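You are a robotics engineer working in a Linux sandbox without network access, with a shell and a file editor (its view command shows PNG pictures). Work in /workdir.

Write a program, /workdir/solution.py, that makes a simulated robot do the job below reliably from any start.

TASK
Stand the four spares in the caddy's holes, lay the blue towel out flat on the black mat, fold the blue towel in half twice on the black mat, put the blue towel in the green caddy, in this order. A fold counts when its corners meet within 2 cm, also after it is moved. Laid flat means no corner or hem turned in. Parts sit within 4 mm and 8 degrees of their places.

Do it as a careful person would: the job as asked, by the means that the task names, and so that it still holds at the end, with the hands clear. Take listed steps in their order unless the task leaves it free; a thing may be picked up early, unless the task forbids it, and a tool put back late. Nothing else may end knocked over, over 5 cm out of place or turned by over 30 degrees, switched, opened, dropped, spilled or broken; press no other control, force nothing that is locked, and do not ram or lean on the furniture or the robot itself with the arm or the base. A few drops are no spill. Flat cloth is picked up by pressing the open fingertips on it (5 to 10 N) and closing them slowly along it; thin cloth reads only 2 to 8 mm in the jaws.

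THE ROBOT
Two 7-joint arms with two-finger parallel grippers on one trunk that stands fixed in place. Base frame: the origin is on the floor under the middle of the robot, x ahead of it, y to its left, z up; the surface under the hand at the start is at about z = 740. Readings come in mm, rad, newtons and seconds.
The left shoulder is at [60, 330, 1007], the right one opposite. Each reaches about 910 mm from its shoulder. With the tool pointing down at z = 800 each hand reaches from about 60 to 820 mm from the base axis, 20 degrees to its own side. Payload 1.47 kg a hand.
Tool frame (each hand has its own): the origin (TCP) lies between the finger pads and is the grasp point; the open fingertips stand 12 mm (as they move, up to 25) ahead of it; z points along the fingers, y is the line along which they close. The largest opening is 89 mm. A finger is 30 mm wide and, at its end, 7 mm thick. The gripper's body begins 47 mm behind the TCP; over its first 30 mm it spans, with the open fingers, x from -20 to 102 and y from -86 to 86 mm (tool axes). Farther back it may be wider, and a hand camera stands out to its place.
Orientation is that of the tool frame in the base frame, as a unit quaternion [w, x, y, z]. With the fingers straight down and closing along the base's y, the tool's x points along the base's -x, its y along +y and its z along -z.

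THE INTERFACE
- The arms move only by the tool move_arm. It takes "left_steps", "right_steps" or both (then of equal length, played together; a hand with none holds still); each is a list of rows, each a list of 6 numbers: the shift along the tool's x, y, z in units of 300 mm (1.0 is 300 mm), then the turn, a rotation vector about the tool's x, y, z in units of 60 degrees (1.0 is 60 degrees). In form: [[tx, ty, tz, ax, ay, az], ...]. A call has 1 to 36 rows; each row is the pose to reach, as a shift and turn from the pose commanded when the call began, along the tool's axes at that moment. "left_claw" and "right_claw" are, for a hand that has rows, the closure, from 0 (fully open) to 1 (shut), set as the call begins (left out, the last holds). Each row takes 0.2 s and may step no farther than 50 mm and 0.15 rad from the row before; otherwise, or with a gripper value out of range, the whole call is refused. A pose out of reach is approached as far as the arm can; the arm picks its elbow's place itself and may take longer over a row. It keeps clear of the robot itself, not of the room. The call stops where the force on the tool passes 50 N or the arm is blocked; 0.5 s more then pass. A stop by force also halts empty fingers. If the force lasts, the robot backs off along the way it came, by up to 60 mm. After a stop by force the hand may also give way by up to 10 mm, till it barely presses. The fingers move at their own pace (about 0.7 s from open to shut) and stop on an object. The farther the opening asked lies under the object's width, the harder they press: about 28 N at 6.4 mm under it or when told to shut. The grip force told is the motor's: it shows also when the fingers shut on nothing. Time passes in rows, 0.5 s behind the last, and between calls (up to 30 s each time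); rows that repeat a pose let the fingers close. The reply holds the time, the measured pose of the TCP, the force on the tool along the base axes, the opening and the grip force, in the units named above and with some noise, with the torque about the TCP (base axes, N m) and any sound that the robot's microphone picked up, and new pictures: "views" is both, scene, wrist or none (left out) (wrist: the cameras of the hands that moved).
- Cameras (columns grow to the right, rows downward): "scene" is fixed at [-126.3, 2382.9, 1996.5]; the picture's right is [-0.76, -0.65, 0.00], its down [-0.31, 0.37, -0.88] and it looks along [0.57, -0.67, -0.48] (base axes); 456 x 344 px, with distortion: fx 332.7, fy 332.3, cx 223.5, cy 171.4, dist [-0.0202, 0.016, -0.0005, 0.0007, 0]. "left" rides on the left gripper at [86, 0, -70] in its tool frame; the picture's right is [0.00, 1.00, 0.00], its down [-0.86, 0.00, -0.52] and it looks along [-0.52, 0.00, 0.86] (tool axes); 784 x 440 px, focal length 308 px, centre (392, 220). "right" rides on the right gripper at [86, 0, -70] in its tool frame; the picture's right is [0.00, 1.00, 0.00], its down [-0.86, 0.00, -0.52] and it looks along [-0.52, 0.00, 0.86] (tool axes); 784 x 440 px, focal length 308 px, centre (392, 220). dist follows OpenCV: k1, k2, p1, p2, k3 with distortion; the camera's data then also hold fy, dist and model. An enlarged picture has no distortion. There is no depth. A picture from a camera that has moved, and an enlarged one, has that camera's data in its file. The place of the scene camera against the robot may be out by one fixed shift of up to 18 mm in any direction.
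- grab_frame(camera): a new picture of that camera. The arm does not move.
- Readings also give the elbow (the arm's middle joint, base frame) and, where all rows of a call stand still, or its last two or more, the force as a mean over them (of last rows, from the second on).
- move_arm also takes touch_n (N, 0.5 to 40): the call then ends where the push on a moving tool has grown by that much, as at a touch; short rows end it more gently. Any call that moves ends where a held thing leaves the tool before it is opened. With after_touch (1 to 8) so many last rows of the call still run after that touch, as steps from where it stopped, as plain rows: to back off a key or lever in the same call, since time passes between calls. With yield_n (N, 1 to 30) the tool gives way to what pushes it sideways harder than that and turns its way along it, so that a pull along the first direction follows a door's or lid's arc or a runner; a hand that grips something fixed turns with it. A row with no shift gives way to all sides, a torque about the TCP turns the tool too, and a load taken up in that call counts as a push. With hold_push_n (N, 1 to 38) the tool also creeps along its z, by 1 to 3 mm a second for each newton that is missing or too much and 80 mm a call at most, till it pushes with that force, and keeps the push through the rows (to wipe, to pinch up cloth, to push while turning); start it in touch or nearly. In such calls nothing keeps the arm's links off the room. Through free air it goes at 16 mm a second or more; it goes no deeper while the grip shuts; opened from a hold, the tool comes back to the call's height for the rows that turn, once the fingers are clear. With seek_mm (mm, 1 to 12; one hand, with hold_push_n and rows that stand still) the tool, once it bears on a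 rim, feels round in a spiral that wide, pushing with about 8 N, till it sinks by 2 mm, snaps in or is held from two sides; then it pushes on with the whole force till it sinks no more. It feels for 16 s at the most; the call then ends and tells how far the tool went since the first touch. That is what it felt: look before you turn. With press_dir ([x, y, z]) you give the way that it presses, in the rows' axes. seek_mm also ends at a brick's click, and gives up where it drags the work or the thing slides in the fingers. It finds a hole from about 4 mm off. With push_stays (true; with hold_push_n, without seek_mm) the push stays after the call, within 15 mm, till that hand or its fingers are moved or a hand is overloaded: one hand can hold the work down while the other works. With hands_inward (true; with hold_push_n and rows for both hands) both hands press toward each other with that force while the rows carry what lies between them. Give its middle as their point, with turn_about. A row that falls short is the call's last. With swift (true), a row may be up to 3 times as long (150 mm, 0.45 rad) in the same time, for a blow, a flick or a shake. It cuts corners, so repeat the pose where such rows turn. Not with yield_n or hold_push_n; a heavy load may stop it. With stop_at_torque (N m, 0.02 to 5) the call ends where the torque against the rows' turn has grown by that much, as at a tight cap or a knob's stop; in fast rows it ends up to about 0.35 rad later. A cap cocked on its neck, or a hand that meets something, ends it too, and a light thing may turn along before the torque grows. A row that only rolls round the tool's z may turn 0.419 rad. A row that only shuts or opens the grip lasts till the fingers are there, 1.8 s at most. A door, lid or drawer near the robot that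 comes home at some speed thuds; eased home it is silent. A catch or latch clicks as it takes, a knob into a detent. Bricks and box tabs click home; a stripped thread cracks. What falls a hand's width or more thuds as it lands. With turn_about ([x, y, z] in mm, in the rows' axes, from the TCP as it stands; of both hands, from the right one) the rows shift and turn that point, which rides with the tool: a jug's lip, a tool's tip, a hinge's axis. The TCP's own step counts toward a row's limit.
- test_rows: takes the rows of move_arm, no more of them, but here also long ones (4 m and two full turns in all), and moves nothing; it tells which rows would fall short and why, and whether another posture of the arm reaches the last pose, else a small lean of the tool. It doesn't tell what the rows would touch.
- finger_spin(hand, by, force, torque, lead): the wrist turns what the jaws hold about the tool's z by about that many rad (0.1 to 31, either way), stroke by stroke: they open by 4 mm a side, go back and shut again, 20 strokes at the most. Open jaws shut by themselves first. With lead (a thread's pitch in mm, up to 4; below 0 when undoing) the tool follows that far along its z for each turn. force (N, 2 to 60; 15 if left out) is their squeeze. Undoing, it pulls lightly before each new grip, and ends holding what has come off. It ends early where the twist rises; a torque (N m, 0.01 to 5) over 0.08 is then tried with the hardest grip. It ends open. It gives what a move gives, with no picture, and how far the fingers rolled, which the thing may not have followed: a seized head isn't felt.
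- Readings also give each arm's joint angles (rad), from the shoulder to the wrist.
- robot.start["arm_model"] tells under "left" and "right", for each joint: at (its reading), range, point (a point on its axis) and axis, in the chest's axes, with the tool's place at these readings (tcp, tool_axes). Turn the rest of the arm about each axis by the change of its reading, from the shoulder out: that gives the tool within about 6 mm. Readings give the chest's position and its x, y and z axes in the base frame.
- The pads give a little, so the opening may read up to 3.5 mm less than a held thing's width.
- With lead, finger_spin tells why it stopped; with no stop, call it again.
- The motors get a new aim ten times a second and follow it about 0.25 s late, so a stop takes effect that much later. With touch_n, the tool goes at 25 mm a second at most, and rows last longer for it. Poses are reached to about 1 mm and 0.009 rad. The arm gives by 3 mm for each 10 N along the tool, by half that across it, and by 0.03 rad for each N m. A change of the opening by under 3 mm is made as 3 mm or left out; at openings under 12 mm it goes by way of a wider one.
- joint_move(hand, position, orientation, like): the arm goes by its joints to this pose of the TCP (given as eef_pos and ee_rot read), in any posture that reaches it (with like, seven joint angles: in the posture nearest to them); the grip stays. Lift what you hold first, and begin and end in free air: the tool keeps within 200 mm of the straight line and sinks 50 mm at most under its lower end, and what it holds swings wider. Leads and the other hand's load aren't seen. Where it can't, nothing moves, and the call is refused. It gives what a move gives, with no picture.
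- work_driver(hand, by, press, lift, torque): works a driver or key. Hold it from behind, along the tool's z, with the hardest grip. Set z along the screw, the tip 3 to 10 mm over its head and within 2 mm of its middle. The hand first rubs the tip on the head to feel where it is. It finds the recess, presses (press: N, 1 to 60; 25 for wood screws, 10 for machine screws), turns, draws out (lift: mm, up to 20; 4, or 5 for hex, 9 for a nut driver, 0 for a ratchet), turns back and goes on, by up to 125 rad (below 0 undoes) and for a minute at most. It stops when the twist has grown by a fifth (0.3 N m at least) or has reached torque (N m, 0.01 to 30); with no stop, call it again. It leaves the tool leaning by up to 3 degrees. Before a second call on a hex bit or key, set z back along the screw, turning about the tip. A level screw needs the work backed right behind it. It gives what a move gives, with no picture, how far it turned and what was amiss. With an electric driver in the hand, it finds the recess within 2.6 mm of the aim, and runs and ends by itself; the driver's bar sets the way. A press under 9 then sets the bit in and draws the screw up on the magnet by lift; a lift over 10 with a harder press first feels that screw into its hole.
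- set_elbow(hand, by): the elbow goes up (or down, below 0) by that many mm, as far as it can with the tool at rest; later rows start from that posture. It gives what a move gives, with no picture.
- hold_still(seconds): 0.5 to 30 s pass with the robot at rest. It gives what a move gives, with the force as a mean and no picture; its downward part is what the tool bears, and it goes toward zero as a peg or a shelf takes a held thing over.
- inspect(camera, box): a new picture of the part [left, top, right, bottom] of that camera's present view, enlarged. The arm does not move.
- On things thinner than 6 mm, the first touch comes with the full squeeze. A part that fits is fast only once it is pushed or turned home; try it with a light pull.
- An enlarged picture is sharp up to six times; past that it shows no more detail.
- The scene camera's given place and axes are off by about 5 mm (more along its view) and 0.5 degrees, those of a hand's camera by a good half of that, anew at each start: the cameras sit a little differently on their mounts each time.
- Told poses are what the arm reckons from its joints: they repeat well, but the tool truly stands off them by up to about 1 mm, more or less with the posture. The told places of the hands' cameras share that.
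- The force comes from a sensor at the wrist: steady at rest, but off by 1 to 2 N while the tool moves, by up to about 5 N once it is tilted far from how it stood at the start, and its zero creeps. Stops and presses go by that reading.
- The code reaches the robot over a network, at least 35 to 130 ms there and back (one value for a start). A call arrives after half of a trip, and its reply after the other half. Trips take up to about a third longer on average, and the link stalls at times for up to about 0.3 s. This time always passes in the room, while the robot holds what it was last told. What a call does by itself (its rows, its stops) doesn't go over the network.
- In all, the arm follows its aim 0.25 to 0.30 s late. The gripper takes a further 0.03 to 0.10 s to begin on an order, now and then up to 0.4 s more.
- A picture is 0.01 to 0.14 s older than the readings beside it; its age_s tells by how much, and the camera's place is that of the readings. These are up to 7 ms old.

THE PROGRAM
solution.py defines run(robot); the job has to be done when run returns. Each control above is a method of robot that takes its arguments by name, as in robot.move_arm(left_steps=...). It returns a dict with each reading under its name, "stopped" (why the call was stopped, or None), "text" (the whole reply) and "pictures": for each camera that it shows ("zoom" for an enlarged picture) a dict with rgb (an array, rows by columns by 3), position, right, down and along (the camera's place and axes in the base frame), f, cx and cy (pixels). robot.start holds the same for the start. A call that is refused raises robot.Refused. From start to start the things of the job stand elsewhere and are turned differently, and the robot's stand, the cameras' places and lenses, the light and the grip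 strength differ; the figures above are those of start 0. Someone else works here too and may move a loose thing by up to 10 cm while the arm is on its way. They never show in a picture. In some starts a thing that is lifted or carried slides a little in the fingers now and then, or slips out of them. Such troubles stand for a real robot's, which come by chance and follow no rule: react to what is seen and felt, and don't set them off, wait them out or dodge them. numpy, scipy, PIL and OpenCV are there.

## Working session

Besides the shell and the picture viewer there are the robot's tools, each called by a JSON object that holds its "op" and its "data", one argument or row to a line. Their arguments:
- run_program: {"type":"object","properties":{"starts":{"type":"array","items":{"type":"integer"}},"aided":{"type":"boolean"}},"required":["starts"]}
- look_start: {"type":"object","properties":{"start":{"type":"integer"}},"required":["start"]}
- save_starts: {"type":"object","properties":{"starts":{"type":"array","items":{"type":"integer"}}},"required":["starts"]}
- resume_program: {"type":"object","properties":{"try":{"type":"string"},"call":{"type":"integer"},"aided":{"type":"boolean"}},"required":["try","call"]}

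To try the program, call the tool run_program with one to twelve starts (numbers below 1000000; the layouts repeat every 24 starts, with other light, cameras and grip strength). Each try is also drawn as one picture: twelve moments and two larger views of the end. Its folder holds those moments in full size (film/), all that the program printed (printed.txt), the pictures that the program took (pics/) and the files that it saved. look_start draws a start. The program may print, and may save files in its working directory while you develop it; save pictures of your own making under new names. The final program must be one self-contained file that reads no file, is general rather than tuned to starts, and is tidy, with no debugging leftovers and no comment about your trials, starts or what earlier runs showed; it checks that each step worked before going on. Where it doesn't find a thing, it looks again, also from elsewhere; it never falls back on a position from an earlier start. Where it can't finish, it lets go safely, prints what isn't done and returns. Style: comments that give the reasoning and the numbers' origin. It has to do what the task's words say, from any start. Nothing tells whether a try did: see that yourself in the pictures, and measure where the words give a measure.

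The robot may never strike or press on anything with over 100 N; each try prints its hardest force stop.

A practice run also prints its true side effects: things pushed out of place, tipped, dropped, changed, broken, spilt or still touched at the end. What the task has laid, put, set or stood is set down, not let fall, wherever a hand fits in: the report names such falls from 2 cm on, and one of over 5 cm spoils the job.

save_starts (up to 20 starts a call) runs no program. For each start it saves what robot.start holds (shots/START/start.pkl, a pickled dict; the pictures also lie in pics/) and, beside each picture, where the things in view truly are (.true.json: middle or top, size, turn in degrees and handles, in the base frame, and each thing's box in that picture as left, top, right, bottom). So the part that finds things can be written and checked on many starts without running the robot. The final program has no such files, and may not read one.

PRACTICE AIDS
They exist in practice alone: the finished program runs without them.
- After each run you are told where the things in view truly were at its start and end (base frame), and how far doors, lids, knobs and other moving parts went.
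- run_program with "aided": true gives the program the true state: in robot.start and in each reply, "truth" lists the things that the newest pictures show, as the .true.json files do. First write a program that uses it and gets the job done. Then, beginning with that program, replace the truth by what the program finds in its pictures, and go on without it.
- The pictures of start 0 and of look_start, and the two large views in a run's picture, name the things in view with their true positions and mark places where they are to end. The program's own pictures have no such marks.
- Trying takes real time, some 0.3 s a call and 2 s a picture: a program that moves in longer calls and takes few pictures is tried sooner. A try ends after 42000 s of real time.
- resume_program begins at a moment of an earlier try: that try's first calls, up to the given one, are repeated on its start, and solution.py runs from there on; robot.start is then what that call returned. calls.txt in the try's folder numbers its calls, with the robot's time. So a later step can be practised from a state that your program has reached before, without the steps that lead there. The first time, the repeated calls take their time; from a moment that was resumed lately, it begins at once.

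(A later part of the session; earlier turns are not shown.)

```bash
cd /workdir/src; cat d_1see.py d_2handle.py
```

```text
# ---------------------------------------------------------------------------------- seeing the towel

LENGTH, WIDTH = 350., 250.
DIAGONAL = np.hypot(LENGTH, WIDTH)
CLOTH = MAT + 2.5                        # the top of one layer on the mat


class Corner(namedtuple('Corner', 'index tip point angle')):
    """A bend of an outline: its index and tip there, and the point where its two sides would meet."""

    @property
    def gap(self):
        return distance(self.tip, self.point)

    @property
    def square(self):
        """Whether it looks like one of the towel's own corners, if perhaps a curled one."""
        return abs(self.angle - 90) < 24 and self.gap < 14

    @property
    def sharp(self):
        """Turned in by as little as 20 mm, a corner falls 12 mm short of its point."""
        return abs(self.angle - 90) < 14 and self.gap < 8


# start, end: on the hem. inward: the way from it on to its cloth. whole: it has a square corner at both ends.
Hem = namedtuple('Hem', 'start end inward whole merit')


class Shape:
    """The towel as it lies: its outline, counter-clockwise and a point a millimetre, and its corners."""

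    def __init__(self, view, contour, level):
        points = view.on_level(np.vstack([contour[::2], contour[:1]]), level)
        if cv2.contourArea(np.float32(points[:, :2]), True) < 0:
            points = points[::-1]
        along = np.r_[0, np.cumsum(np.linalg.norm(np.diff(points, axis=0), axis=1))]
        self.view = view
        self.outline = np.array([np.interp(np.arange(along[-1]), along, column) for column in points.T]).T
        self.area = area_of(self.outline) / (LENGTH * WIDTH)
        self.middle = self.outline.mean(0)
        # A corner is where the outline turns outward by more than 45 degrees within 50 mm each way.
        ahead, behind = np.roll(self.outline, -50, 0) - self.outline, self.outline - np.roll(self.outline, 50, 0)
        bend = gaussian_filter1d(angle_from(behind, ahead), 8, mode='wrap')
        peaks = np.nonzero((bend > 45) & (bend == maximum_filter1d(bend, 81, mode='wrap')))[0]
        self.corners = [self.corner_at(index) for index in peaks]

    def along(self, index, steps):
        return self.outline[(index + np.asarray(steps)) % len(self.outline)]

    def depth(self, point):
        """How far inside the outline a point is."""
        return cv2.pointPolygonTest(np.float32(self.outline[::4, :2]), (float(point[0]), float(point[1])), True)

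    def corner_at(self, index):
        sides = []
        for way in (1, -1):
            points = self.along(index, way * np.arange(25, 70))
            direction = np.linalg.svd(points - points.mean(0), full_matrices=False)[2][0]
            sides.append((points.mean(0), direction * np.sign(direction @ (points[-1] - points[0]))))
        angle = angle_from(sides[0][1], sides[1][1]) % 360
        point = meeting_point(sides)[0] if 30 < angle < 150 else self.outline[index]
        steps = np.arange(-25, 26)
        index += steps[np.linalg.norm(self.along(index, steps) - point, axis=1).argmin()]
        return Corner(index, self.along(index, 0), point, angle)

    def hem_from(self, corner, way):
        """Follows the hem from a corner, forward (1) or back (-1) along the outline, while it runs straight."""
        points = self.along(corner.index, way * np.arange(400))
        steps = np.arange(40, 365)
        bend = way * angle_from(points[steps] - points[np.maximum(steps - 80, 8)], points[steps + 20] - points[steps])
        last = np.argmax(np.r_[np.abs(bend[:-1]) > 30, True])
        end = points[steps[last] + 10]
        others = [other for other in self.corners if other.square and distance(other.tip, end) < 25]
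        end, clarity = others[0].tip if others else end, 0.02
        if bend[last] < 0 and steps[last] < 200:
            end, clarity = self.hem_within(points[8], points[steps[last]], way)
        inward = way * toward(heading_of(end - corner.tip) + 90)
        return Hem(corner.tip, end, inward, bool(others), min(distance(corner.tip, end), 300) + 3000 * clarity)

    def hem_within(self, start, notch, way):
        """Where two hems cross, the upper one goes on over the cloth as a thin dark line.

        Returns its end and by what part it is darker; grain alone gives up to 0.004.
        """
        light = np.log(self.view.rgb[..., 1:].mean(2) + 10)
        dark = (cv2.GaussianBlur(light, (0, 0), 2.5) - cv2.GaussianBlur(light, (0, 0), 0.9)).clip(-0.02, 0.02)
        lines = []
        for angle in range(-12, 13):
            direction = toward(heading_of(notch - start) + angle)
            for aside in range(-4, 5, 2):
                points = notch + aside * np.cross(UP, direction) + np.arange(25, 105)[:, None] * direction
                lines.append((sample(dark, self.view.pixels(points)).mean(), angle))
        clarity, angle = max(lines)
        if clarity < 0.005:
            return notch, 0.
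        direction = toward(heading_of(notch - start) + angle)
        ends = notch + np.arange(0, LENGTH - distance(start, notch), 4)[:, None] * direction
        beside = [self.depth(end + 10 * way * np.cross(UP, direction)) > 0 for end in ends]
        return ends[max(np.argmin(beside + [False]) - 1, 0)], clarity


def find_towel(view, area, level=CLOTH):
    """The shape of the largest blue patch within the area, or None."""
    mask = opened(view.mask('towel'), 2)
    mask[rows, columns] = area.holds(view.on_level(np.c_[columns, rows] + .5, level))
    found = patches(mask, (60 * view.focal / (view.eye[2] - level)) ** 2)
    return Shape(view, found[0], level) if found else None


# ---------------------------------------------------------------------------------- handling cloth

EMPTY = 0.9                              # shut jaws read up to 0.4 mm; with one layer in them, 1.5 or more
PINCH = 42                               # jaws this wide raise a ridge; narrower ones slide over the cloth
SCRAPE = 68                              # four layers need this much to buckle in


def touching(point, axes, opening):
    """The pose in which the fingertips' lowest edge is on the mat at the point."""
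    edge = [-15 * np.sign(axes[2, 0]) * (abs(axes[2, 0]) > 0.05), 0, finger_length(opening)]
    return at_height(point, MAT) - axes @ edge, axes


def reach_down(rig, hand, spot, heading):
    """The steepest orientation that reaches the spot with the jaws closing across a heading, or None.

    Both fingertips have to touch, so the tool can lean only along that heading; backward by
    little, as that brings the camera down. Far out, or where the wrist would have to wind round
    the other way, the heading gives way toward the arm's.
    """
    toward_arm = bearing(hand, spot) - heading
    for give, lean in ((0, 0), (0, 15), (0, -15), (25, 0), (0, 28), (25, 28), (50, 28), (75, 28)):
        axes = tool(heading + np.clip(toward_arm, -give, give), lean)
        if abs(toward_arm) - give < 158 and rig.reaches(hand, raised(touching(spot, axes, PINCH), 10)):
            return axes


def check_cloth(rig, hands):
    for hand in hands:
        if rig.opening(hand) < EMPTY:
            raise Setback(f'the {hand} hand has no cloth in it')


def gather(rig, spots, openings, force, still=np.zeros(3)):
    """Presses the fingertips on the cloth at {hand: (point, axes)}, closes them along it and lifts it.

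    The hands are so stiff that one layer more under a finger takes the other off the cloth, so at
    each of the openings they are tilted till both fingers bear. With `still`, the way from the TCP
    to one finger, the hand moves so that this finger stays where it is.
    """
    def load(hand):
        return np.array([rig.reply[hand + '_ft_force'], rig.reply[hand + '_ft_torque']])

    def press(opening, tilts, shift=0):
        rig.play({hand: [(rig.position(hand) + shift * still, rig.axes(hand) @ turn([1, 0, 0], tilt))] * 2
                  for hand, tilt in tilts.items()}, opening, hold_push_n=force)

    poses = {hand: touching(*spot, openings[0]) for hand, spot in spots.items()}
    for hand in sorted(poses, reverse=True):          # the right hand first, as it has been looking from the middle
        point, axes = raised(poses[hand], 110)        # and drawn back, to keep the elbow bent
        rig.posture(hand, (point - 35 * toward(bearing(hand, point)), axes))
    rig.move({hand: raised(pose, 35) for hand, pose in poses.items()}, openings[0], rest=2)
    free = {hand: load(hand) for hand in poses}
    rig.move({hand: raised(pose, 4) for hand, pose in poses.items()}, step=5, touch_n=force - 2)
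    for opening, narrower in zip(openings, [*openings[1:], 0]):
        tilts = dict.fromkeys(poses, 0.)
        for _ in range(6 if opening > 35 else 1):
            press(opening, tilts)
            for hand, tilt in tilts.items():
                push, torque = (load(hand) - free[hand]) @ rig.axes(hand)
                # Where the push acts: -1 and 1 are the two fingertips.
                where = (1000 * torque[0] + finger_length(opening) * push[1]) / max(-push[2], 2) / (opening / 2 + 3.5)
                tilt = -tilt / 2 if tilt * where < 0 else np.sign(where) * (abs(tilt) or 65 / opening)
                tilts[hand] = tilt * (abs(where) > 0.6)
                DBG.setdefault('lv', []).append('%s%.1f' % (hand[0], where))  #DBG
            if not any(tilts.values()):
                break
        note('level', opening, *DBG.pop('lv'), *[rig.axes(h)[2, 1] * 57.3 for h in poses], *[rig.position(h) for h in poses])  #DBG
        if opening in DBG.get('watch', ()): zoom(rig, list(poses)[0], 'o%d' % opening)  #DBG
        if still.any():
            press(None, dict.fromkeys(poses, 0.), (opening - narrower) / 2)
    press(0, dict.fromkeys(poses, 0.))
    rig.rise(list(spots), 15)
    note('pinch', [rig.opening(hand) for hand in spots]); towel('pinched')  #DBG
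    check_cloth(rig, spots)


def pinch(rig, spots):
    """Takes up the top layer as a ridge."""
    gather(rig, spots, [PINCH], 8)
    rig.rise(list(spots), 25)


def scrape(rig, edge, inward):
    """Takes up all layers at an edge with the right hand.

    One finger pins them, so that they cannot shift, while the other pushes the edge along the mat.
    """
    axes = turn(np.cross(inward, UP), 4) @ tool(heading_of(inward) - 90)
    gather(rig, {'right': (edge + (SCRAPE / 2 - 7) * inward, axes)}, range(SCRAPE, 10, -10), 6, inward)


def drag(rig, spots, goals):
    """Slides the towel over the table under the fingertips, which unlike a pinch leaves no crease."""
    axes = tool(0, 15)
    poses = {hand: touching(spot, axes, PINCH) for hand, spot in spots.items()}
    rig.move({hand: [raised(pose, 110), raised(pose, 20)] for hand, pose in poses.items()}, PINCH)
    rig.move({hand: raised(pose, 3) for hand, pose in poses.items()}, step=5, touch_n=4)
    push = dict(hold_push_n=4, press_dir=(axes.T @ -UP).tolist())
    rig.play({hand: [rig.pose(hand)] * 2 for hand in spots}, **push)
    rig.move({hand: (rig.position(hand) + at_height(goals[hand] - spots[hand], 0), None) for hand in spots}, step=12, **push)
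    rig.rise(list(spots), 70)


def pat(rig, spots):
    """Presses curled cloth down with the shut fingertips, at one spot after another."""
    for spot in spots:
        pose = touching(spot, tool(0, 12 * (distance(spot[:2], SHOULDER['right']) > 670)), 0)
        rig.move({'right': [raised(pose, 90), raised(pose, 38)]}, 0)
        rig.move({'right': raised(pose, 2)}, step=5, touch_n=6)
        rig.move({'right': raised(pose, 90)})
        gaps('patted')  #DBG


def shake(rig, hands, times=2):
    """Jerks the cloth up and down by 100 mm, which shakes out folds that friction would keep."""
    rig.play({hand: [raised(rig.pose(hand), by) for by in (-100, -100, 0, 0) * times + (0, 0)] for hand in hands},
             swift=True)
    check_cloth(rig, hands)


def abreast(rig, base, span, *stages):
    """Routes for two hands side by side through (ahead of the base, height over the mat, lean) stages.

    The jaws close across the line between the hands; each camera stays on the side that it is on.
    """
    line = rig.position('left') - rig.position('right')
    return {hand: [(base.point(ahead, SIDE[hand] * span / 2, MAT + height),
                    tool(base.heading, lean, -90 * np.sign(rig.axes(hand)[:, 0] @ line))) for ahead, height, lean in stages]
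            for hand in HANDS}


def front_of(bench, left=0.):
    """A base for two hands on the table's edge, before the middle of the mat."""
    return around((bench.edge, bench.mat.centre[1] + left), 0)


def stretch(rig, most):
    """Draws the hands apart till the cloth pulls with 3 N; returns the span that leaves it just slack."""
    line = at_height(rig.position('left') - rig.position('right'), 0)
    more = (most * unit(line) - line) / 2
    rig.move({hand: (rig.position(hand) + SIDE[hand] * more, None) for hand in HANDS}, step=5, touch_n=3)
    check_cloth(rig, HANDS)
    note('span', distance(*map(rig.position, HANDS)), [rig.opening(hand) for hand in HANDS])  #DBG
    return distance(*map(rig.position, HANDS)) - 10


def release(rig, hands, opening=32):
    """Lets go and draws off; returns where."""
    points = [rig.position(hand) for hand in hands]
    rig.grip(hands, opening)
    rig.rise(hands, 70)
    return points


def stand_by(rig, hand):
    rig.posture(hand, outstretched(hand, (440, 310 * SIDE[hand], 1100), 25))


def look_at_towel(rig, mat):
    """The towel's shape, from where the open fingers hide nothing on the table."""
    area = mat._replace(centre=mat.point(0, 90), length=mat.length + 160, width=mat.width + 270)
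    stand_by(rig, 'left')
    for offset in ELSEWHERE:
        rig.posture('right', looking(np.array([570, -60, MAT + 430]) + offset))
        rig.grip('right', WIDE)
        shape = find_towel(rig.view('right'), area)
        if shape is not None:
            keep(shape.view, 'towel', [c.point for c in shape.corners]); towel()  #DBG
            return shape
    raise Setback('the towel is not to be seen')


def lay_in_row(rig, hand):
    """Shakes out what one hand holds and draws it down across the mat; returns where it let go."""
    rig.move({hand: [outstretched(hand, (620, rig.position(hand)[1], MAT + 330), 20),
                     outstretched(hand, (610, -150 * SIDE[hand], MAT + 360), 30)]})
    shake(rig, [hand])
    rig.move({hand: [outstretched(hand, (620, 70 * SIDE[hand], MAT + 80), 10),
                     outstretched(hand, (620, 130 * SIDE[hand], MAT + 45), 0)]})
    return release(rig, [hand])


def put_down(rig, bench):
    """Frees the hands after a setback. Cloth that hangs from them is laid on the mat first.

    Shut jaws count as holding whatever they read, as a thread's breadth of hem is enough to drag
    the towel off the table. Returns where they let it go, or None if none was hanging.
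    """
    low = [hand for hand in HANDS if rig.position(hand)[2] < MAT + 110]
    aloft = [hand for hand in HANDS if rig.opening(hand) < 20 and hand not in low]
    if low:
        rig.move({hand: (at_height(rig.position(hand), MAT + 35), None) for hand in low}, step=5, touch_n=3)
        release(rig, low)
    if len(aloft) == 2:
        span = min(distance(*map(rig.position, HANDS)), 300)
        rig.move(abreast(rig, front_of(bench, 45), span, (110, 370, 10), (110, 230, 10), (230, 45, 10)))
        return release(rig, HANDS)
    if aloft:
        stand_by(rig, OTHER[aloft[0]])
        return lay_in_row(rig, aloft[0])


def recover(rig, bench, setback):
    """Reports a setback and puts the towel down, over again if that meets with one too."""
    print(f'Trying again: {setback}.')
    note('SETBACK', setback)  #DBG
    for _ in range(3):
        try:
            return put_down(rig, bench)
        except Setback as another:
            print(f'Trying again: {another}.')
            note('SETBACK2', another)  #DBG
            if max(map(rig.opening, HANDS)) < 20:     # one hand alone is freer to move
                rig.grip(min(HANDS, key=rig.opening), WIDE)
```

```bash
cd /workdir/src; cat d_3spread.py dbg.py
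```

```text
# ---------------------------------------------------------------------------------- spreading

def within_reach(spot):
    """Both fingertips are on the table, and the hand is clear of the caddy and of the rack at the left."""
    return spot[0] > 502 and -262 < spot[1] < 215


def trail(rig, mat, shape, held, margin):
    """Takes a heap up by its rim, far from where it was last held, and lays it down in a row."""
    hand = 'left' if shape.middle[1] > mat.centre[1] else 'right'
    spots = np.stack(np.meshgrid(np.arange(500., 900, 6), np.arange(-300., 300, 6)), -1).reshape(-1, 2)
    spots = [spot for spot in spots if within_reach(spot) and shape.depth(spot) > 20 + margin]
    away = np.mean(held, 0)[:2] if held else np.array([900., 300 * SIDE[hand]]) + DBG.get('jitter', 0)
    stand_by(rig, OTHER[hand])
    for spot in sorted(spots, key=lambda spot: -distance(spot, away)):
        axes = reach_down(rig, hand, spot, bearing(hand, spot))
        if axes is not None:
            pinch(rig, {hand: (spot, axes)})
            return lay_in_row(rig, hand)
    raise Setback('the towel is out of reach')


def grips_at(rig, spots):
    """{hand: (spot, axes)} with the jaws closing across the line between two spots, if both hands get there.

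    The ridge that they raise then runs from hand to hand, and the cloth hangs from it in one plane.
    """
    left, right = sorted(spots, key=lambda spot: -spot[1])
    # The wrists need 150 mm, and one hand cannot work behind the other.
    if left[1] - right[1] < max(0.5 * distance(left, right), 125):
        return None
    grips = {}
    for hand, spot in zip(HANDS, (left, right)):
        outward = heading_of(SIDE[hand] * (left - right))
        axes = reach_down(rig, hand, spot, outward)
        if axes is None and distance(left, right) > 300:       # there is room for a camera between the hands
            axes = reach_down(rig, hand, spot, wrap(outward + 180))
        if axes is None or not within_reach(spot):
            return None
        grips[hand] = spot, axes
    return grips if rig.room_between({hand: touching(*grip, PINCH) for hand, grip in grips.items()}) > 150 else None


def spot_near(shape, end, other, inward, margin, extra):
    """Where to pinch near one end of a line: on the line, or just inside it if it is a hem."""
    way = unit(other - end)
    across = np.cross(UP, way) if inward is None else inward
    offsets = np.arange(-40 if inward is None else -8, 61, 2)
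    for along in range(17 + margin + extra, 100, 3):  # at 17 mm the finger is on the cloth with its whole width
        point = end + along * way
        on = [offset for offset in offsets if shape.depth(point + offset * across) > 0]
        if len(on) > 18:
            # The outer finger goes 5 mm inside a hem.
            first = on[0] if inward is None or on[0] > offsets[0] else 0
            spot = point + across * min(first + PINCH / 2 + 5 + margin if inward is not None else 10, (first + on[-1]) / 2)
            if within_reach(spot):
                return spot
    return end + 40 * way


def best_grips(rig, shape, held, margin):
    """Where the two hands should take the towel next, and the hem that this is, if it is one.

    What hung lowest at the last lay is a true corner and lies open; where it was held it may be
    bunched. Held by a hem that starts at such a corner, all the rest of the towel hangs free.
    """
    def freshness(corner):
        return min(150, *(distance(corner.tip[:2], point[:2]) for point in held))

    hems = [shape.hem_from(corner, way) for corner in shape.corners if corner.square and freshness(corner) > 90
            for way in (1, -1)]
    # Held by a short hem, the towel would only come to lie lengthwise, with its long hems out of reach.
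    hems = [hem for hem in hems if not (hem.whole and distance(hem.start, hem.end) < WIDTH + 12)]
    DBG['hems'] = hems  #DBG
    pairs = sorted((pair for pair in combinations(shape.corners, 2) if max(map(freshness, pair)) > 90),
                   key=lambda pair: -distance(pair[0].tip, pair[1].tip) - sum(map(freshness, pair)) / 2)
    for line in sorted(hems, key=lambda hem: -hem.merit) + [Hem(a.tip, b.tip, None, False, 0) for a, b in pairs]:
        # A long hem that is too short has a side turned in, which a pinch at its very end would clamp.
        extra = 38 * (line.whole and distance(line.start, line.end) < LENGTH - 14)
        note('line', None if line.inward is None else line.whole, distance(line.start, line.end), extra)  #DBG
        grips = grips_at(rig, [spot_near(shape, *ends, line.inward, margin, extra)
                               for ends in ((line.start, line.end), (line.end, line.start))])
        if grips:
            return grips, line
    return None, None


def hang(rig, bench, grips):
    """Lifts the towel by two spots, shakes it and pulls it taut; returns the span of the hands."""
    pinch(rig, grips)
    rig.move(abreast(rig, front_of(bench, 65), distance(*map(rig.position, HANDS)) - 20, (110, 370, 10)))
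    span = stretch(rig, DIAGONAL)
    rig.move(abreast(rig, front_of(bench, 65), span - 15, (110, 370, 10)))
    shake(rig, HANDS)
    if DBG.get('scene'): scene('hung')  #DBG
    return stretch(rig, DIAGONAL)


def draw_on(rig, bench, span, whole):
    """Draws the hanging towel on over the table's edge, which strokes its lower corners open."""
    note('draw on')  #DBG
    # A long hem is held with a span of 320 mm. Any more has to stay off the caddy, any less within reach.
    base = front_of(bench, abs(span - 320) / 2)
    # From a whole hem the full width hangs down; from any other line, less.
    end = WIDTH + 15 if whole else WIDTH - 15
    rig.move(abreast(rig, base, span, (-60, 370, 0), (-60, 90, 0)), rest=2)
    rig.move(abreast(rig, base, span, (end - 90, 60, 8), (end, 34, 17 if whole else 10)), step=25)
    check_cloth(rig, HANDS)
    return release(rig, HANDS)


def far_corners(shape):
    """{hand: corner} for the two corners that are farthest from the robot."""
    corners = sorted(shape.corners, key=lambda corner: -corner.point[0])[:2]
    if len(corners) < 2:
        raise Setback('the towel shows no corners')
    return dict(zip(HANDS, sorted(corners, key=lambda corner: -corner.point[1])))


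def lay_flat(rig, bench, span):
    """Lays the towel down from its far hem toward the robot.

    The pinch has folded the held hem, so that is let go just past the table's edge, where it
    drops open. Then the towel is slid back on to the mat.
    """
    note('lay flat')  #DBG
    base = front_of(bench)
    rig.move(abreast(rig, base, span, (323, 290, 35), (323, 250, 35)), rest=2)
    rig.move(abreast(rig, base, span, (128, 80, 5), (-25, 55, 0), (-25, 26, 0)), step=25)
    check_cloth(rig, HANDS)
    release(rig, HANDS)
    mat = bench.mat
    corners = far_corners(look_at_towel(rig, mat))
    spots = {hand: corner.tip - [14, 36 * SIDE[hand], 0] for hand, corner in corners.items()}
    apart = distance(*spots.values())
    goals = {hand: mat.point(WIDTH + 5 - mat.length / 2, SIDE[hand] * apart / 2, CLOTH) for hand in HANDS}
    drag(rig, spots, goals)
    return list(goals.values())


def lies_flat(shape, mat):
    """Whether the towel is open, on the mat and crosswise. A hem turned in by 15 mm takes 4 percent off the area."""
    tips = [corner.tip for corner in shape.corners]
    return (shape.area > 0.99 and len(tips) == 4 and all(corner.sharp for corner in shape.corners)
            and mat.holds(tips, 5).all() and Box.around(tips).width > LENGTH - 20)


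def spread(rig, bench, held):
    """Lays the towel out again and again, each time by better spots, till it is flat; returns its shape."""
    misses, lays, laid = 0, 0, False
    for _ in range(DBG.get('rounds', 40)):
        shape = look_at_towel(rig, bench.mat)
        note('area', shape.area * 100, TRUTH.get('blue towel', {}).get('lies_open', 0) * 100, [(int(c.angle), int(c.gap)) for c in shape.corners], 'real', time.time() - DBG['t0'])  #DBG
        DBG.setdefault('areas', []).append(int(shape.area * 100))  #DBG
        if lies_flat(shape, bench.mat):
            return shape
        try:
            # Cloth keeps its creases, so the same fault may come back each time; then it is bunched up anew.
            margin, afresh = 4 * (misses % 4), not held or misses > 3 or lays > 11
            grips, line = (None, None) if afresh else best_grips(rig, shape, held, margin)
            if grips is None:
                held, lays, laid = trail(rig, bench.mat, shape, held, margin), 0, False
            else:
                lays += 1
                show_grips(shape, grips)  #DBG
                span = hang(rig, bench, grips)
                # If laying it flat has just failed, it is turned over, to be taken by its other hem.
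                whole = line.whole and span > LENGTH - 50
                laid = whole and not laid
                held = lay_flat(rig, bench, span) if laid else draw_on(rig, bench, span, whole)
            misses = 0
        except Setback as setback:
            held, misses = recover(rig, bench, setback) or held, misses + 1
    raise Setback('the towel would not lie flat')


# ---- development hooks
import time, pickle
np.set_printoptions(precision=1, suppress=True, linewidth=200)
TRUTH = {}; DBG = dict(n=0, calls=0, elbow=0, t0=time.time(), verbose=False, rig=None, log=[])
def dbg_truth(reply, count=0):
    DBG['calls'] += count
    for t in reply.get('truth', None) or []:
        TRUTH[t['name'] + ('T' if 'top' in t else '')] = t
def dbg_call(rig, control):
    DBG['rig'] = rig; DBG['calls'] += 1; dbg_truth(rig.reply)
    e = rig.reply['right_elbow'][1]
    if e < -385 and e < DBG['elbow'] - 3: DBG['elbow'] = e; note('ELBOW', e, rig.position('right'))
    if DBG['verbose']: note(control, *[(rig.position(h), rig.opening(h), np.round(rig.reply[h + '_joint angles'], 1).tolist()) for h in HANDS], str(rig.stopped)[:60])
def say(*a):
    print('%.0f' % (DBG['rig'].reply['clock'] if DBG['rig'] else 0), *[round(float(x), 1) if isinstance(x, (float, np.floating)) else x for x in a])
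def note(*a):
    with open('notes.txt', 'a') as f: print('%.0f #%d' % (DBG['rig'].reply['clock'] if DBG['rig'] else 0, DBG['calls']), *[round(float(x), 1) if isinstance(x, (float, np.floating)) else x for x in a], file=f)
def corners():
    t = TRUTH.get('blue towel'); return t and np.array(t['own_corners'])
def towel(tag=''):
    c = corners()
    if c is not None: note('TOWEL', tag, c.astype(int).tolist(), int(TRUTH['blue towel']['top_z']))
def keep(view, name='', marks=(), lines=(), true=True):
    o = np.ascontiguousarray(view.rgb.clip(0, 255).astype(np.uint8)[:, :, ::-1])
    for p in marks: cv2.circle(o, tuple(map(int, view.pixels(p))), 4, (0, 255, 255), 1)
    for l in lines: cv2.polylines(o, [view.pixels(l).astype(np.int32)], True, (0, 255, 0), 1)
    if true and corners() is not None:
        for i, p in enumerate(corners()):
            q = tuple(map(int, np.clip(view.pixels(p), -99, 999))); cv2.circle(o, q, 2, (0, 0, 255), 1); cv2.putText(o, str(i), (q[0] + 4, q[1]), 0, 0.45, (0, 0, 255))
    DBG['n'] += 1; cv2.putText(o, '%d %s t=%.0f' % (DBG['n'], name, DBG['rig'].reply['clock'] if DBG['rig'] else 0), (10, 22), 0, 0.7, (0, 255, 0), 2)
    cv2.imwrite('top%03d.png' % DBG['n'], o)
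    DBG['log'].append((name, view.eye, view.axes, view.rgb.clip(0, 255).astype(np.uint8), dict(TRUTH), (view.focal, view.middle)))
def scene(name='', at=(590, -20, 950.), size=330):
    robot = DBG['rig'].robot
    if 'sview' not in DBG:
        p = robot.start.get('pictures', {}).get('scene')
        if p is None: p = robot.grab_frame(camera='scene')['pictures']['scene']; DBG['calls'] += 1
        DBG['sview'] = View(p)
    v = DBG['sview']; u = v.pixels(at); k = v.focal * size / distance(at, v.eye)
    r = robot.inspect(camera='scene', box=[int(u[0] - k * 1.3), int(u[1] - k), int(min(456, u[0] + k * 1.3)), int(u[1] + k)]); dbg_truth(r, 1); keep(View(r['pictures']['zoom']), name); towel(name)
def dbg_end():
    pickle.dump(DBG['log'], open('log.pkl', 'wb')); say('real', time.time() - DBG['t0'])
ARM={'left': {'at': [0.47717, -0.08604, 0.0384, 2.06123, 0.00349, 1.16658, -2.62759], 'range': [[-3.05433, 3.05433], [-2.02458, 2.05949], [-3.05433, 3.05433], [-0.05236, 3.15905], [-3.05433, 3.05433], [-1.65806, 3.10669], [-3.05433, 3.05433]], 'point': [[60.0, 330.0, 0.0], [60.0, 330.0, 0.0], [37.6, 341.6, 291.9], [83.2, 315.8, 296.4], [383.8, 145.7, 232.9], [383.8, 145.7, 232.9], [449.9, 108.4, 135.8]], 'axis': [[0.0, 0.0, -1.0], [0.4592, 0.8883, 0.0], [0.0763, -0.0394, -0.9963], [0.4928, 0.8701, 0.0033], [-0.8005, 0.4519, 0.3936], [0.4916, 0.8708, 0.0], [0.0002, -0.0002, 1.0]], 'slides': [False, False, False, False, False, False, False], 'tcp': [449.9, 108.4, -14.0], 'tool_axes': [[-1.0, 0.0, 0.0002], [0.0, 1.0, 0.0002], [-0.0002, 0.0002, -1.0]]}, 'right': {'at': [-1.53135, -0.50702, 1.34809, 1.95913, 0.51103, 1.33884, 2.79846], 'range': [[-3.05433, 3.05433], [-2.02458, 2.05949], [-3.05433, 3.05433], [-0.05236, 3.15905], [-3.05433, 3.05433], [-1.65806, 3.10669], [-3.05433, 3.05433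]], 'point': [[60.0, -330.0, 0.0], [60.0, -330.0, 0.0], [54.4, -187.8, 256.1], [105.9, -195.9, 261.8], [447.2, -277.6, 248.2], [447.2, -277.6, 248.2], [518.7, -302.8, 151.1]], 'axis': [[0.0, 0.0, 1.0], [0.9992, 0.0395, 0.0], [-0.0192, 0.4852, 0.8742], [0.1871, 0.8606, -0.4736], [0.9163, -0.3267, -0.2318], [0.3364, 0.9417, 0.0024], [-0.001, 0.003, -1.0]], 'slides': [False, False, False, False, False, False, False], 'tcp': [518.5, -302.4, 1.3], 'tool_axes': [[-1.0, -0.0001, 0.001], [-0.0001, 1.0, 0.003], [-0.001, 0.003, -1.0]]}, 'chest': [0.1, -0.1, 1007.1]}
def dbg_start(robot):
    robot.start.setdefault('arm_model', ARM); robot.start.setdefault('chest position', ARM['chest']); dbg_truth(robot.start)

def resumed(robot, setup=None):
    rig = Rig(robot); DBG['rig'] = rig
    if setup:
        note('SETUP', repr(setup))
        rig.shift = {h: np.array(v) for h, v in setup['shift'].items()}; rig.gains = {h: np.array(v) for h, v in setup['gains'].items()}
        return rig, Bench(Box(np.array(setup['mat'][0]), *setup['mat'][1:]), 480.)
    rig.reply = robot.hold_still(seconds=0.5); rig.grip(HANDS, WIDE); DBG['calls'] += 3
    robot.start['pictures'] = {h: robot.grab_frame(camera=h)['pictures'][h] for h in HANDS}
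    return rig, set_up(rig)
LAYOUTS={0: [450, 108, 993], 1: [438, 150, 1000], 2: [380, 98, 1082], 3: [454, 89, 1003], 4: [451, 103, 1027], 5: [446, 125, 1059], 6: [432, 165, 1026], 7: [434, 160, 1036], 8: [382, 90, 1074], 9: [366, 138, 1079], 10: [382, 84, 1070], 11: [492, 89, 1039], 12: [376, 108, 1070], 13: [372, 124, 1080], 14: [446, 123, 1058], 15: [440, 145, 1003], 16: [383, 84, 1084], 17: [445, 127, 1018], 18: [451, 103, 1027], 19: [452, 99, 1052], 20: [442, 136, 1036], 21: [448, 115, 980], 22: [384, 78, 1083], 23: [438, 149, 1040]}
def layout(robot): return min(LAYOUTS, key=lambda k: distance(LAYOUTS[k], robot.start['left_eef_pos']))

def resumed_any(robot):
    """SETUPS: {clock: (name, setup)}"""
    name, setup = SETUPS[min(SETUPS, key=lambda c: abs(c - robot.start['clock']))]
    DBG['name'] = name; return resumed(robot, setup)

def show_grips(shape, grips):
    p = 'top%03d.png' % DBG['n']; o = cv2.imread(p); P = lambda q: tuple(map(int, shape.view.pixels(q)))
    for h, (q, R) in grips.items():
        q = at_height(q, CLOTH)
        for sg in (1, -1): cv2.line(o, P(q + sg * 24 * R[:, 1] + 15 * R[:, 0]), P(q + sg * 24 * R[:, 1] - 15 * R[:, 0]), (255, 0, 255), 2)
    cv2.imwrite(p, o)

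def zoom(rig, hand, name, box=(232, 100, 552, 340)):
    r = rig.robot.inspect(camera=hand, box=list(box)); dbg_truth(r, 1); keep(View(r['pictures']['zoom'], rig.shift[hand], rig.gains[hand]), name); towel(name)
def gaps(tag):
    c = corners()
    if c is None: return
    pairs = ((0, 3), (1, 2)) if tag == 'fold1' else list(combinations(range(4), 2))
    g = max(distance(c[a], c[b]) for a, b in pairs); h = max(distance(c[a, :2], c[b, :2]) for a, b in pairs)
    note('GAP', tag, g, h, (c - c.mean(0)).astype(int).tolist()); DBG.setdefault('gaps', []).append('%s %d/%d' % (tag, g, h))
def why(rig):
    odd = [l for l in rig.reply['text'].split(chr(10)) if not l.startswith(('clock', 'left_', 'right_', 'chest', 'left joints', 'right joints', 'truth'))]
    return [(rig.position(h), rig.joints(h).round(1).tolist()) for h in HANDS], odd
```

```bash
cd /workdir/src; cat d_4fold.py
```

```text
# ---------------------------------------------------------------------------------- folding

# The second fold needs a grip on both layers, and a pinch takes only the upper one. So the first
# fold is laid with its near side just over the table's edge, where it can be taken by its faces.
OVERHANG = 28

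# How large perfect folds look. On the black mat the blur adds 2 mm all round, and a drooping side loses 8.
HALF, QUARTER, STOWED = (246.5, 181), (127, 181), (123, 177)
# The corners part by twice the slack. The task allows 20 mm, but the pile's height takes some of
# that, so the early tries are held to 12.
SLACKS = (6, 6, 6, 7, 7, 8, 9, 10)


def look_closely(rig, point, layers):
    """The rectangle round the folded towel, heading away from the robot."""
    stand_by(rig, 'left')
    for offset in ELSEWHERE / 2:
        rig.posture('right', looking(at_height(point, MAT + 300) - [40, 0, 0] + offset))
        rig.grip('right', WIDE)
        shape = find_towel(rig.view('right'), around(point, 420), MAT + 2.5 * layers)
        if shape is not None:
            box = Box.around(shape.outline)
            keep(shape.view, 'close'); towel(); note('box', box, shape.area * LENGTH * WIDTH / box.length / box.width * 100); gaps('fold%d' % (layers // 2))  #DBG
            return box
    raise Setback('the towel is not to be seen')


def check_fold(box, size, slack):
    """A fold line that is off the middle by the slack makes the outline that much larger; a crumple, smaller."""
    over = np.array([box.length, box.width]) - size
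    if over.max() > slack or over.min() < -2 * slack:
        raise Setback(f'the fold came out {box.length:.0f} by {box.width:.0f} mm')


def fold_once(rig, bench, shape):
    """Pinches up the towel's short middle line, so that its halves hang side by side, and lays them down."""
    corners = sorted((corner.point for corner in shape.corners), key=lambda point: point[0])
    near, far = np.mean(corners[:2], 0), np.mean(corners[2:], 0)
    way = unit(far - near)
    # One hand works behind the other; with these leans the arms' middles stay 150 mm apart.
    # A leaning finger touches with its near edge, so the two spots are not equally far in.
    leans = {'right': 15, 'left': 28}
    spots = {'right': far - 25 * way, 'left': near + 8 * way}
    pinch(rig, {hand: (spots[hand], tool(heading_of(way), leans[hand])) for hand in leans})
    xs = {hand: bench.edge - OVERHANG + 0.98 * (rig.position(hand) - near) @ way for hand in HANDS}
    hems = bench.mat.centre[1] + LENGTH / 4

    def routes(*stages):
        return {hand: [(np.array([xs[hand], hems - right, MAT + height]), turn([1, 0, 0], tilt) @ tool(0, leans[hand]))
                       for right, height, tilt in stages] for hand in HANDS}

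    rig.rise(HANDS, 175)
    rig.move(routes((-60, 230, 0)), rest=4)
    # The hems touch the mat at a height of 190 mm. The hands keep moving on from before that,
    # so that both hems trail and neither is rolled under.
    rig.move(routes((-45, 196, 0), (-5, 176, 0)), step=10)
    towel('trailing')  #DBG
    rig.move(routes((85, 90, 8), (LENGTH / 2 - 5, 38, 15)), step=20)
    check_cloth(rig, HANDS)
    release(rig, HANDS)
    return look_closely(rig, np.array([bench.edge + 100, hems - LENGTH / 4]), 2)


def by_faces(hand, tip, pitch, opening=0.):
    """The pose with the lower fingertip at `tip`, the fingers pointing ahead and `pitch` below level.

    The cameras are outward. The wrist gets straight at a pitch of 57 degrees; with cos 57 = 0.55 of
    the arm's bearing as its slant, the hand is then in the arm's plane and the forearm need not turn over.
    """
    slant = 0.55 * bearing(hand, (540, tip[1]))
    axes = turn([0, 1, 0], pitch) @ turn(UP, slant) @ tool(0, 90, -90 * SIDE[hand])
    return np.array(tip, float) - axes @ [0, -SIDE[hand] * opening / 2, finger_length(opening)], axes


def bending_up(hand, y):
    """Two poses between which the wrist goes from bent down to bent up within the arm's plane."""
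    return [outstretched(hand, (x, y, MAT + height), lean, -90 * SIDE[hand]) for x, height, lean in ((500, 230, 15), (460, 130, 55))]


LEVEL = 29                               # any nearer to level, the forearm meets the trunk


def take_near_side(rig, edge, ys):
    """Scoops up the side that droops over the table's edge at {hand: y} and grips it."""
    def routes(hands, *stages):
        return {hand: [by_faces(hand, (edge - back, ys[hand], TABLE + 2 + up), LEVEL, opening) for back, up, opening in stages]
                for hand in hands}

    for hand in ('right', 'left'):
        rig.posture(hand, bending_up(hand, ys[hand])[0])
    rig.move({hand: bending_up(hand, ys[hand]) + route for hand, route in routes(HANDS, (50, 40, 75)).items()}, 75)
    hands = HANDS
    for gap in (8, 11, 5):
        rig.move(routes(hands, (50, -42, 75)), 75)
        # Drawing back as it rises, a finger straightens the cloth rather than rucking it.
        rig.move(routes(hands, (gap, -42, 75), (gap, -28, 75), (gap + 7, 0, 75)), step=5, touch_n=4)
        note('scooped', gap, rig.stopped)  #DBG
        if not rig.stopped:
            for opening in (50, 25, 0):
                rig.move(routes(hands, (gap + 7, 0, opening)), opening, rest=2)
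            note('held', [rig.opening(hand) for hand in HANDS], why(rig), rig.reply['right_elbow']); towel()  #DBG
            hands = [hand for hand in hands if not EMPTY < rig.opening(hand) < 6]     # a crumpled corner reads 10 mm
            if not hands:
                return
            rig.move(routes(hands, (gap + 7, 0, 25)), 25, rest=2)
        rig.move(routes(hands, (55, -10, 25)), step=15)
    raise Setback('the side at the edge could not be gripped')


# The way of the fingertips in the second fold: the part of the way across, the height and the hands'
# pitch. The arc is flattened to 90 mm from 107, to leave the other half in peace.
TURN_OVER = ((0.02, 25, 35), (0.12, 58, 45), (0.3, 82, 58), (0.5, 90, 70), (0.7, 80, 80), (0.88, 52, 88), (1, 16, 94))
FLAP = 28                                # how far the hems fall on beyond the fingertips when they are let go


def fold_again(rig, bench, half):
    """Turns the near half over on to the far half by its two corners."""
    across = {hand: SIDE[hand] * (LENGTH / 4 - 16) for hand in HANDS}
    starts = {hand: np.array([bench.edge - 10, half.point(-100, across[hand])[1], TABLE + 2]) for hand in HANDS}
    ends = {hand: half.point(half.length / 2 - 1 - FLAP, across[hand] + 3, TABLE + 2) for hand in HANDS}
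    try:
        take_near_side(rig, bench.edge, {hand: starts[hand][1] for hand in HANDS})
        rig.move({hand: [by_faces(hand, starts[hand] + part * (ends[hand] - starts[hand]) + up * UP, pitch)
                         for part, up, pitch in TURN_OVER] for hand in HANDS}, step=15, rest=1)
        towel('landed')  #DBG
        check_cloth(rig, HANDS)
    except Setback:
        rig.grip(HANDS, 14)
        rig.move({hand: [(rig.position(hand) - 25 * rig.axes(hand)[:, 2], None), *bending_up(hand, starts[hand][1])[::-1]]
                  for hand in HANDS})
        rig.grip(HANDS, WIDE)
        raise
    # Going on ahead, the near fingers stroke the hems down.
    rig.grip(HANDS, 20)
    rig.move({hand: [by_faces(hand, ends[hand] + [ahead, 0, up], pitch) for ahead, up, pitch in ((25, 22, 85), (25, 100, 70))]
              for hand in HANDS}, step=15)
    return look_closely(rig, half.point(WIDTH / 4), 4)


def curled_corners(pile):
    """Where to press the two corners that have drooped over the table's edge, and now curl up."""
    return [pile.point(pile.length / 2 - 16, side * (pile.width / 2 - 16)) for side in (-1, 1)]


def compartment_of(caddy):
    """The caddy's floor, from its near wall to its block."""
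    return Box(caddy.box.point(-27), caddy.box.heading, caddy.box.length - 64, caddy.box.width - 8)


def carry(rig, pile, floor):
    """Takes the folded towel by its closed side and lays it in the caddy, the open side first."""
    inward = toward(pile.heading)
    scrape(rig, pile.point(-pile.length / 2), inward)
    if rig.opening('right') < 4.5:                    # four layers read 6.4 to 7.6 mm
        raise Setback('the hand has only a part of the folded towel')
    axes = tool(floor.heading)

    def route(*stages):
        return {'right': [(floor.point(ahead, left, CADDY_FLOOR + finger_length(0) + height), axes)
                          for ahead, left, height in stages]}

    # Hanging free, the layers would spread. So the open side trails all the way: round a bend on the mat,
    # in which the corners are on the outside, and then over the caddy's rim.
    pivot = at_height(rig.position('right'), MAT + finger_length(0) + 20) + 45 * toward(pile.heading - 90)
    rig.move({'right': [(pivot + 45 * toward(pile.heading + 90 + angle), tool(pile.heading - 90 + angle))
                        for angle in range(0, 91, 15)]}, step=12)
    towel('turned'); keep(rig.view('right'), 'over')  #DBG
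    rim = floor.width / 2
    rig.move(route((-15, rim + 85, 20), (-10, rim + 50, 42)), step=10)
    towel('before'); keep(rig.view('right'), 'over')  #DBG
    rig.move(route((-5, rim - 15, 42)), step=10)
    towel('on rim'); keep(rig.view('right'), 'over')  #DBG
    rig.move(route((0, rim - 50, 28), (5, -22, 14)), step=10)
    towel('laid'); keep(rig.view('right'), 'over3')  #DBG
    check_cloth(rig, ['right'])
    rig.move(route((5, -34, 14)), 50, rest=3)
    rig.rise('right', 70)


def look_into(rig, floor):
    """The towel's shape in the caddy, or None."""
    rig.posture('right', looking(floor.point(-40, 0, MAT + 300)))
    rig.grip('right', WIDE)
    shape = find_towel(rig.view('right'), floor._replace(width=floor.width + 60), CADDY_FLOOR + 10)
    if shape: keep(shape.view, 'in'); towel(); note('box', Box.around(shape.outline, 90)); gaps('in')  #DBG
    return shape


def fetch_back(rig, floor):
    """Takes the towel out of the caddy again, if it is there; returns where it was let go."""
    shape = look_into(rig, floor)
    if shape is None:
        return None
    spots = [floor.point(ahead, left) for ahead in range(-60, 41, 10) for left in range(-30, 31, 10)]
    pinch(rig, {'right': (max(spots, key=shape.depth), tool(floor.heading + 90))})
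    rig.move({'right': (at_height(rig.position('right'), MAT + 360), None)})
    return lay_in_row(rig, 'right')


def stow(rig, pile, floor):
    """Lays the folded towel in the caddy and flattens the arch that the grip leaves; returns its outline."""
    def outline():
        shape = look_into(rig, floor)
        if shape is None or not floor.holds(shape.outline, 2).all():
            raise Setback('the towel is not wholly in the caddy')
        return Box.around(shape.outline, floor.heading + 90)

    carry(rig, pile, floor)
    pile = outline()
    pat(rig, [pile.point(40 - pile.length / 2, left) for left in (0, 45, -45)] + curled_corners(pile))
    return outline()


def do_towel(rig, bench, done):
    """Spreads, folds and stows the towel; whatever goes wrong after the spreading, it starts afresh."""
    held, floor = None, None
    for slack in SLACKS:
        done[1:] = []
        try:
            held, floor = floor and fetch_back(rig, floor) or held, None
        except Setback as setback:
            recover(rig, bench, setback)
            continue
        shape = spread(rig, bench, held)
        done.append(STEPS[1])
        try:
            half = fold_once(rig, bench, shape)
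            check_fold(half, HALF, slack)
            pile = fold_again(rig, bench, half)
            check_fold(pile, QUARTER, slack)
            pat(rig, curled_corners(pile))
            done.append(STEPS[2])
            floor = compartment_of(search(rig, find_caddy, 'the caddy'))
            note('floor', floor)  #DBG
            check_fold(stow(rig, pile, floor), STOWED, slack)
            done.append(STEPS[3])
            return
        except Setback as setback:
            held = recover(rig, bench, setback) or [bench.mat.point(bench.mat.length / 2)]
    raise Setback('the towel would not stay folded')


# ---------------------------------------------------------------------------------- the job

STEPS = ('standing the spares in the caddy', 'laying the towel flat', 'folding the towel twice',
         'putting the towel in the caddy')


def run(robot):
    rig, done = Rig(robot), []
    try:
        bench = set_up(rig)
        missing = stand_spares(rig, bench.mat)
        if missing:                                   # the towel would be spread over them
            raise Setback(f'the {" and the ".join(missing)} could not be seated')
        done.append(STEPS[0])
        do_towel(rig, bench, done)
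        print('The job is done.')
    except Setback as setback:                        # each step has already freed the hands
        print(f'Giving up: {setback}. Not done: {", ".join(STEPS[len(done):])}.')
    finally: say(DBG.get('areas'), [g for g in DBG.get('gaps', []) if g[0] != 'p']); dbg_end()  #DBG
```

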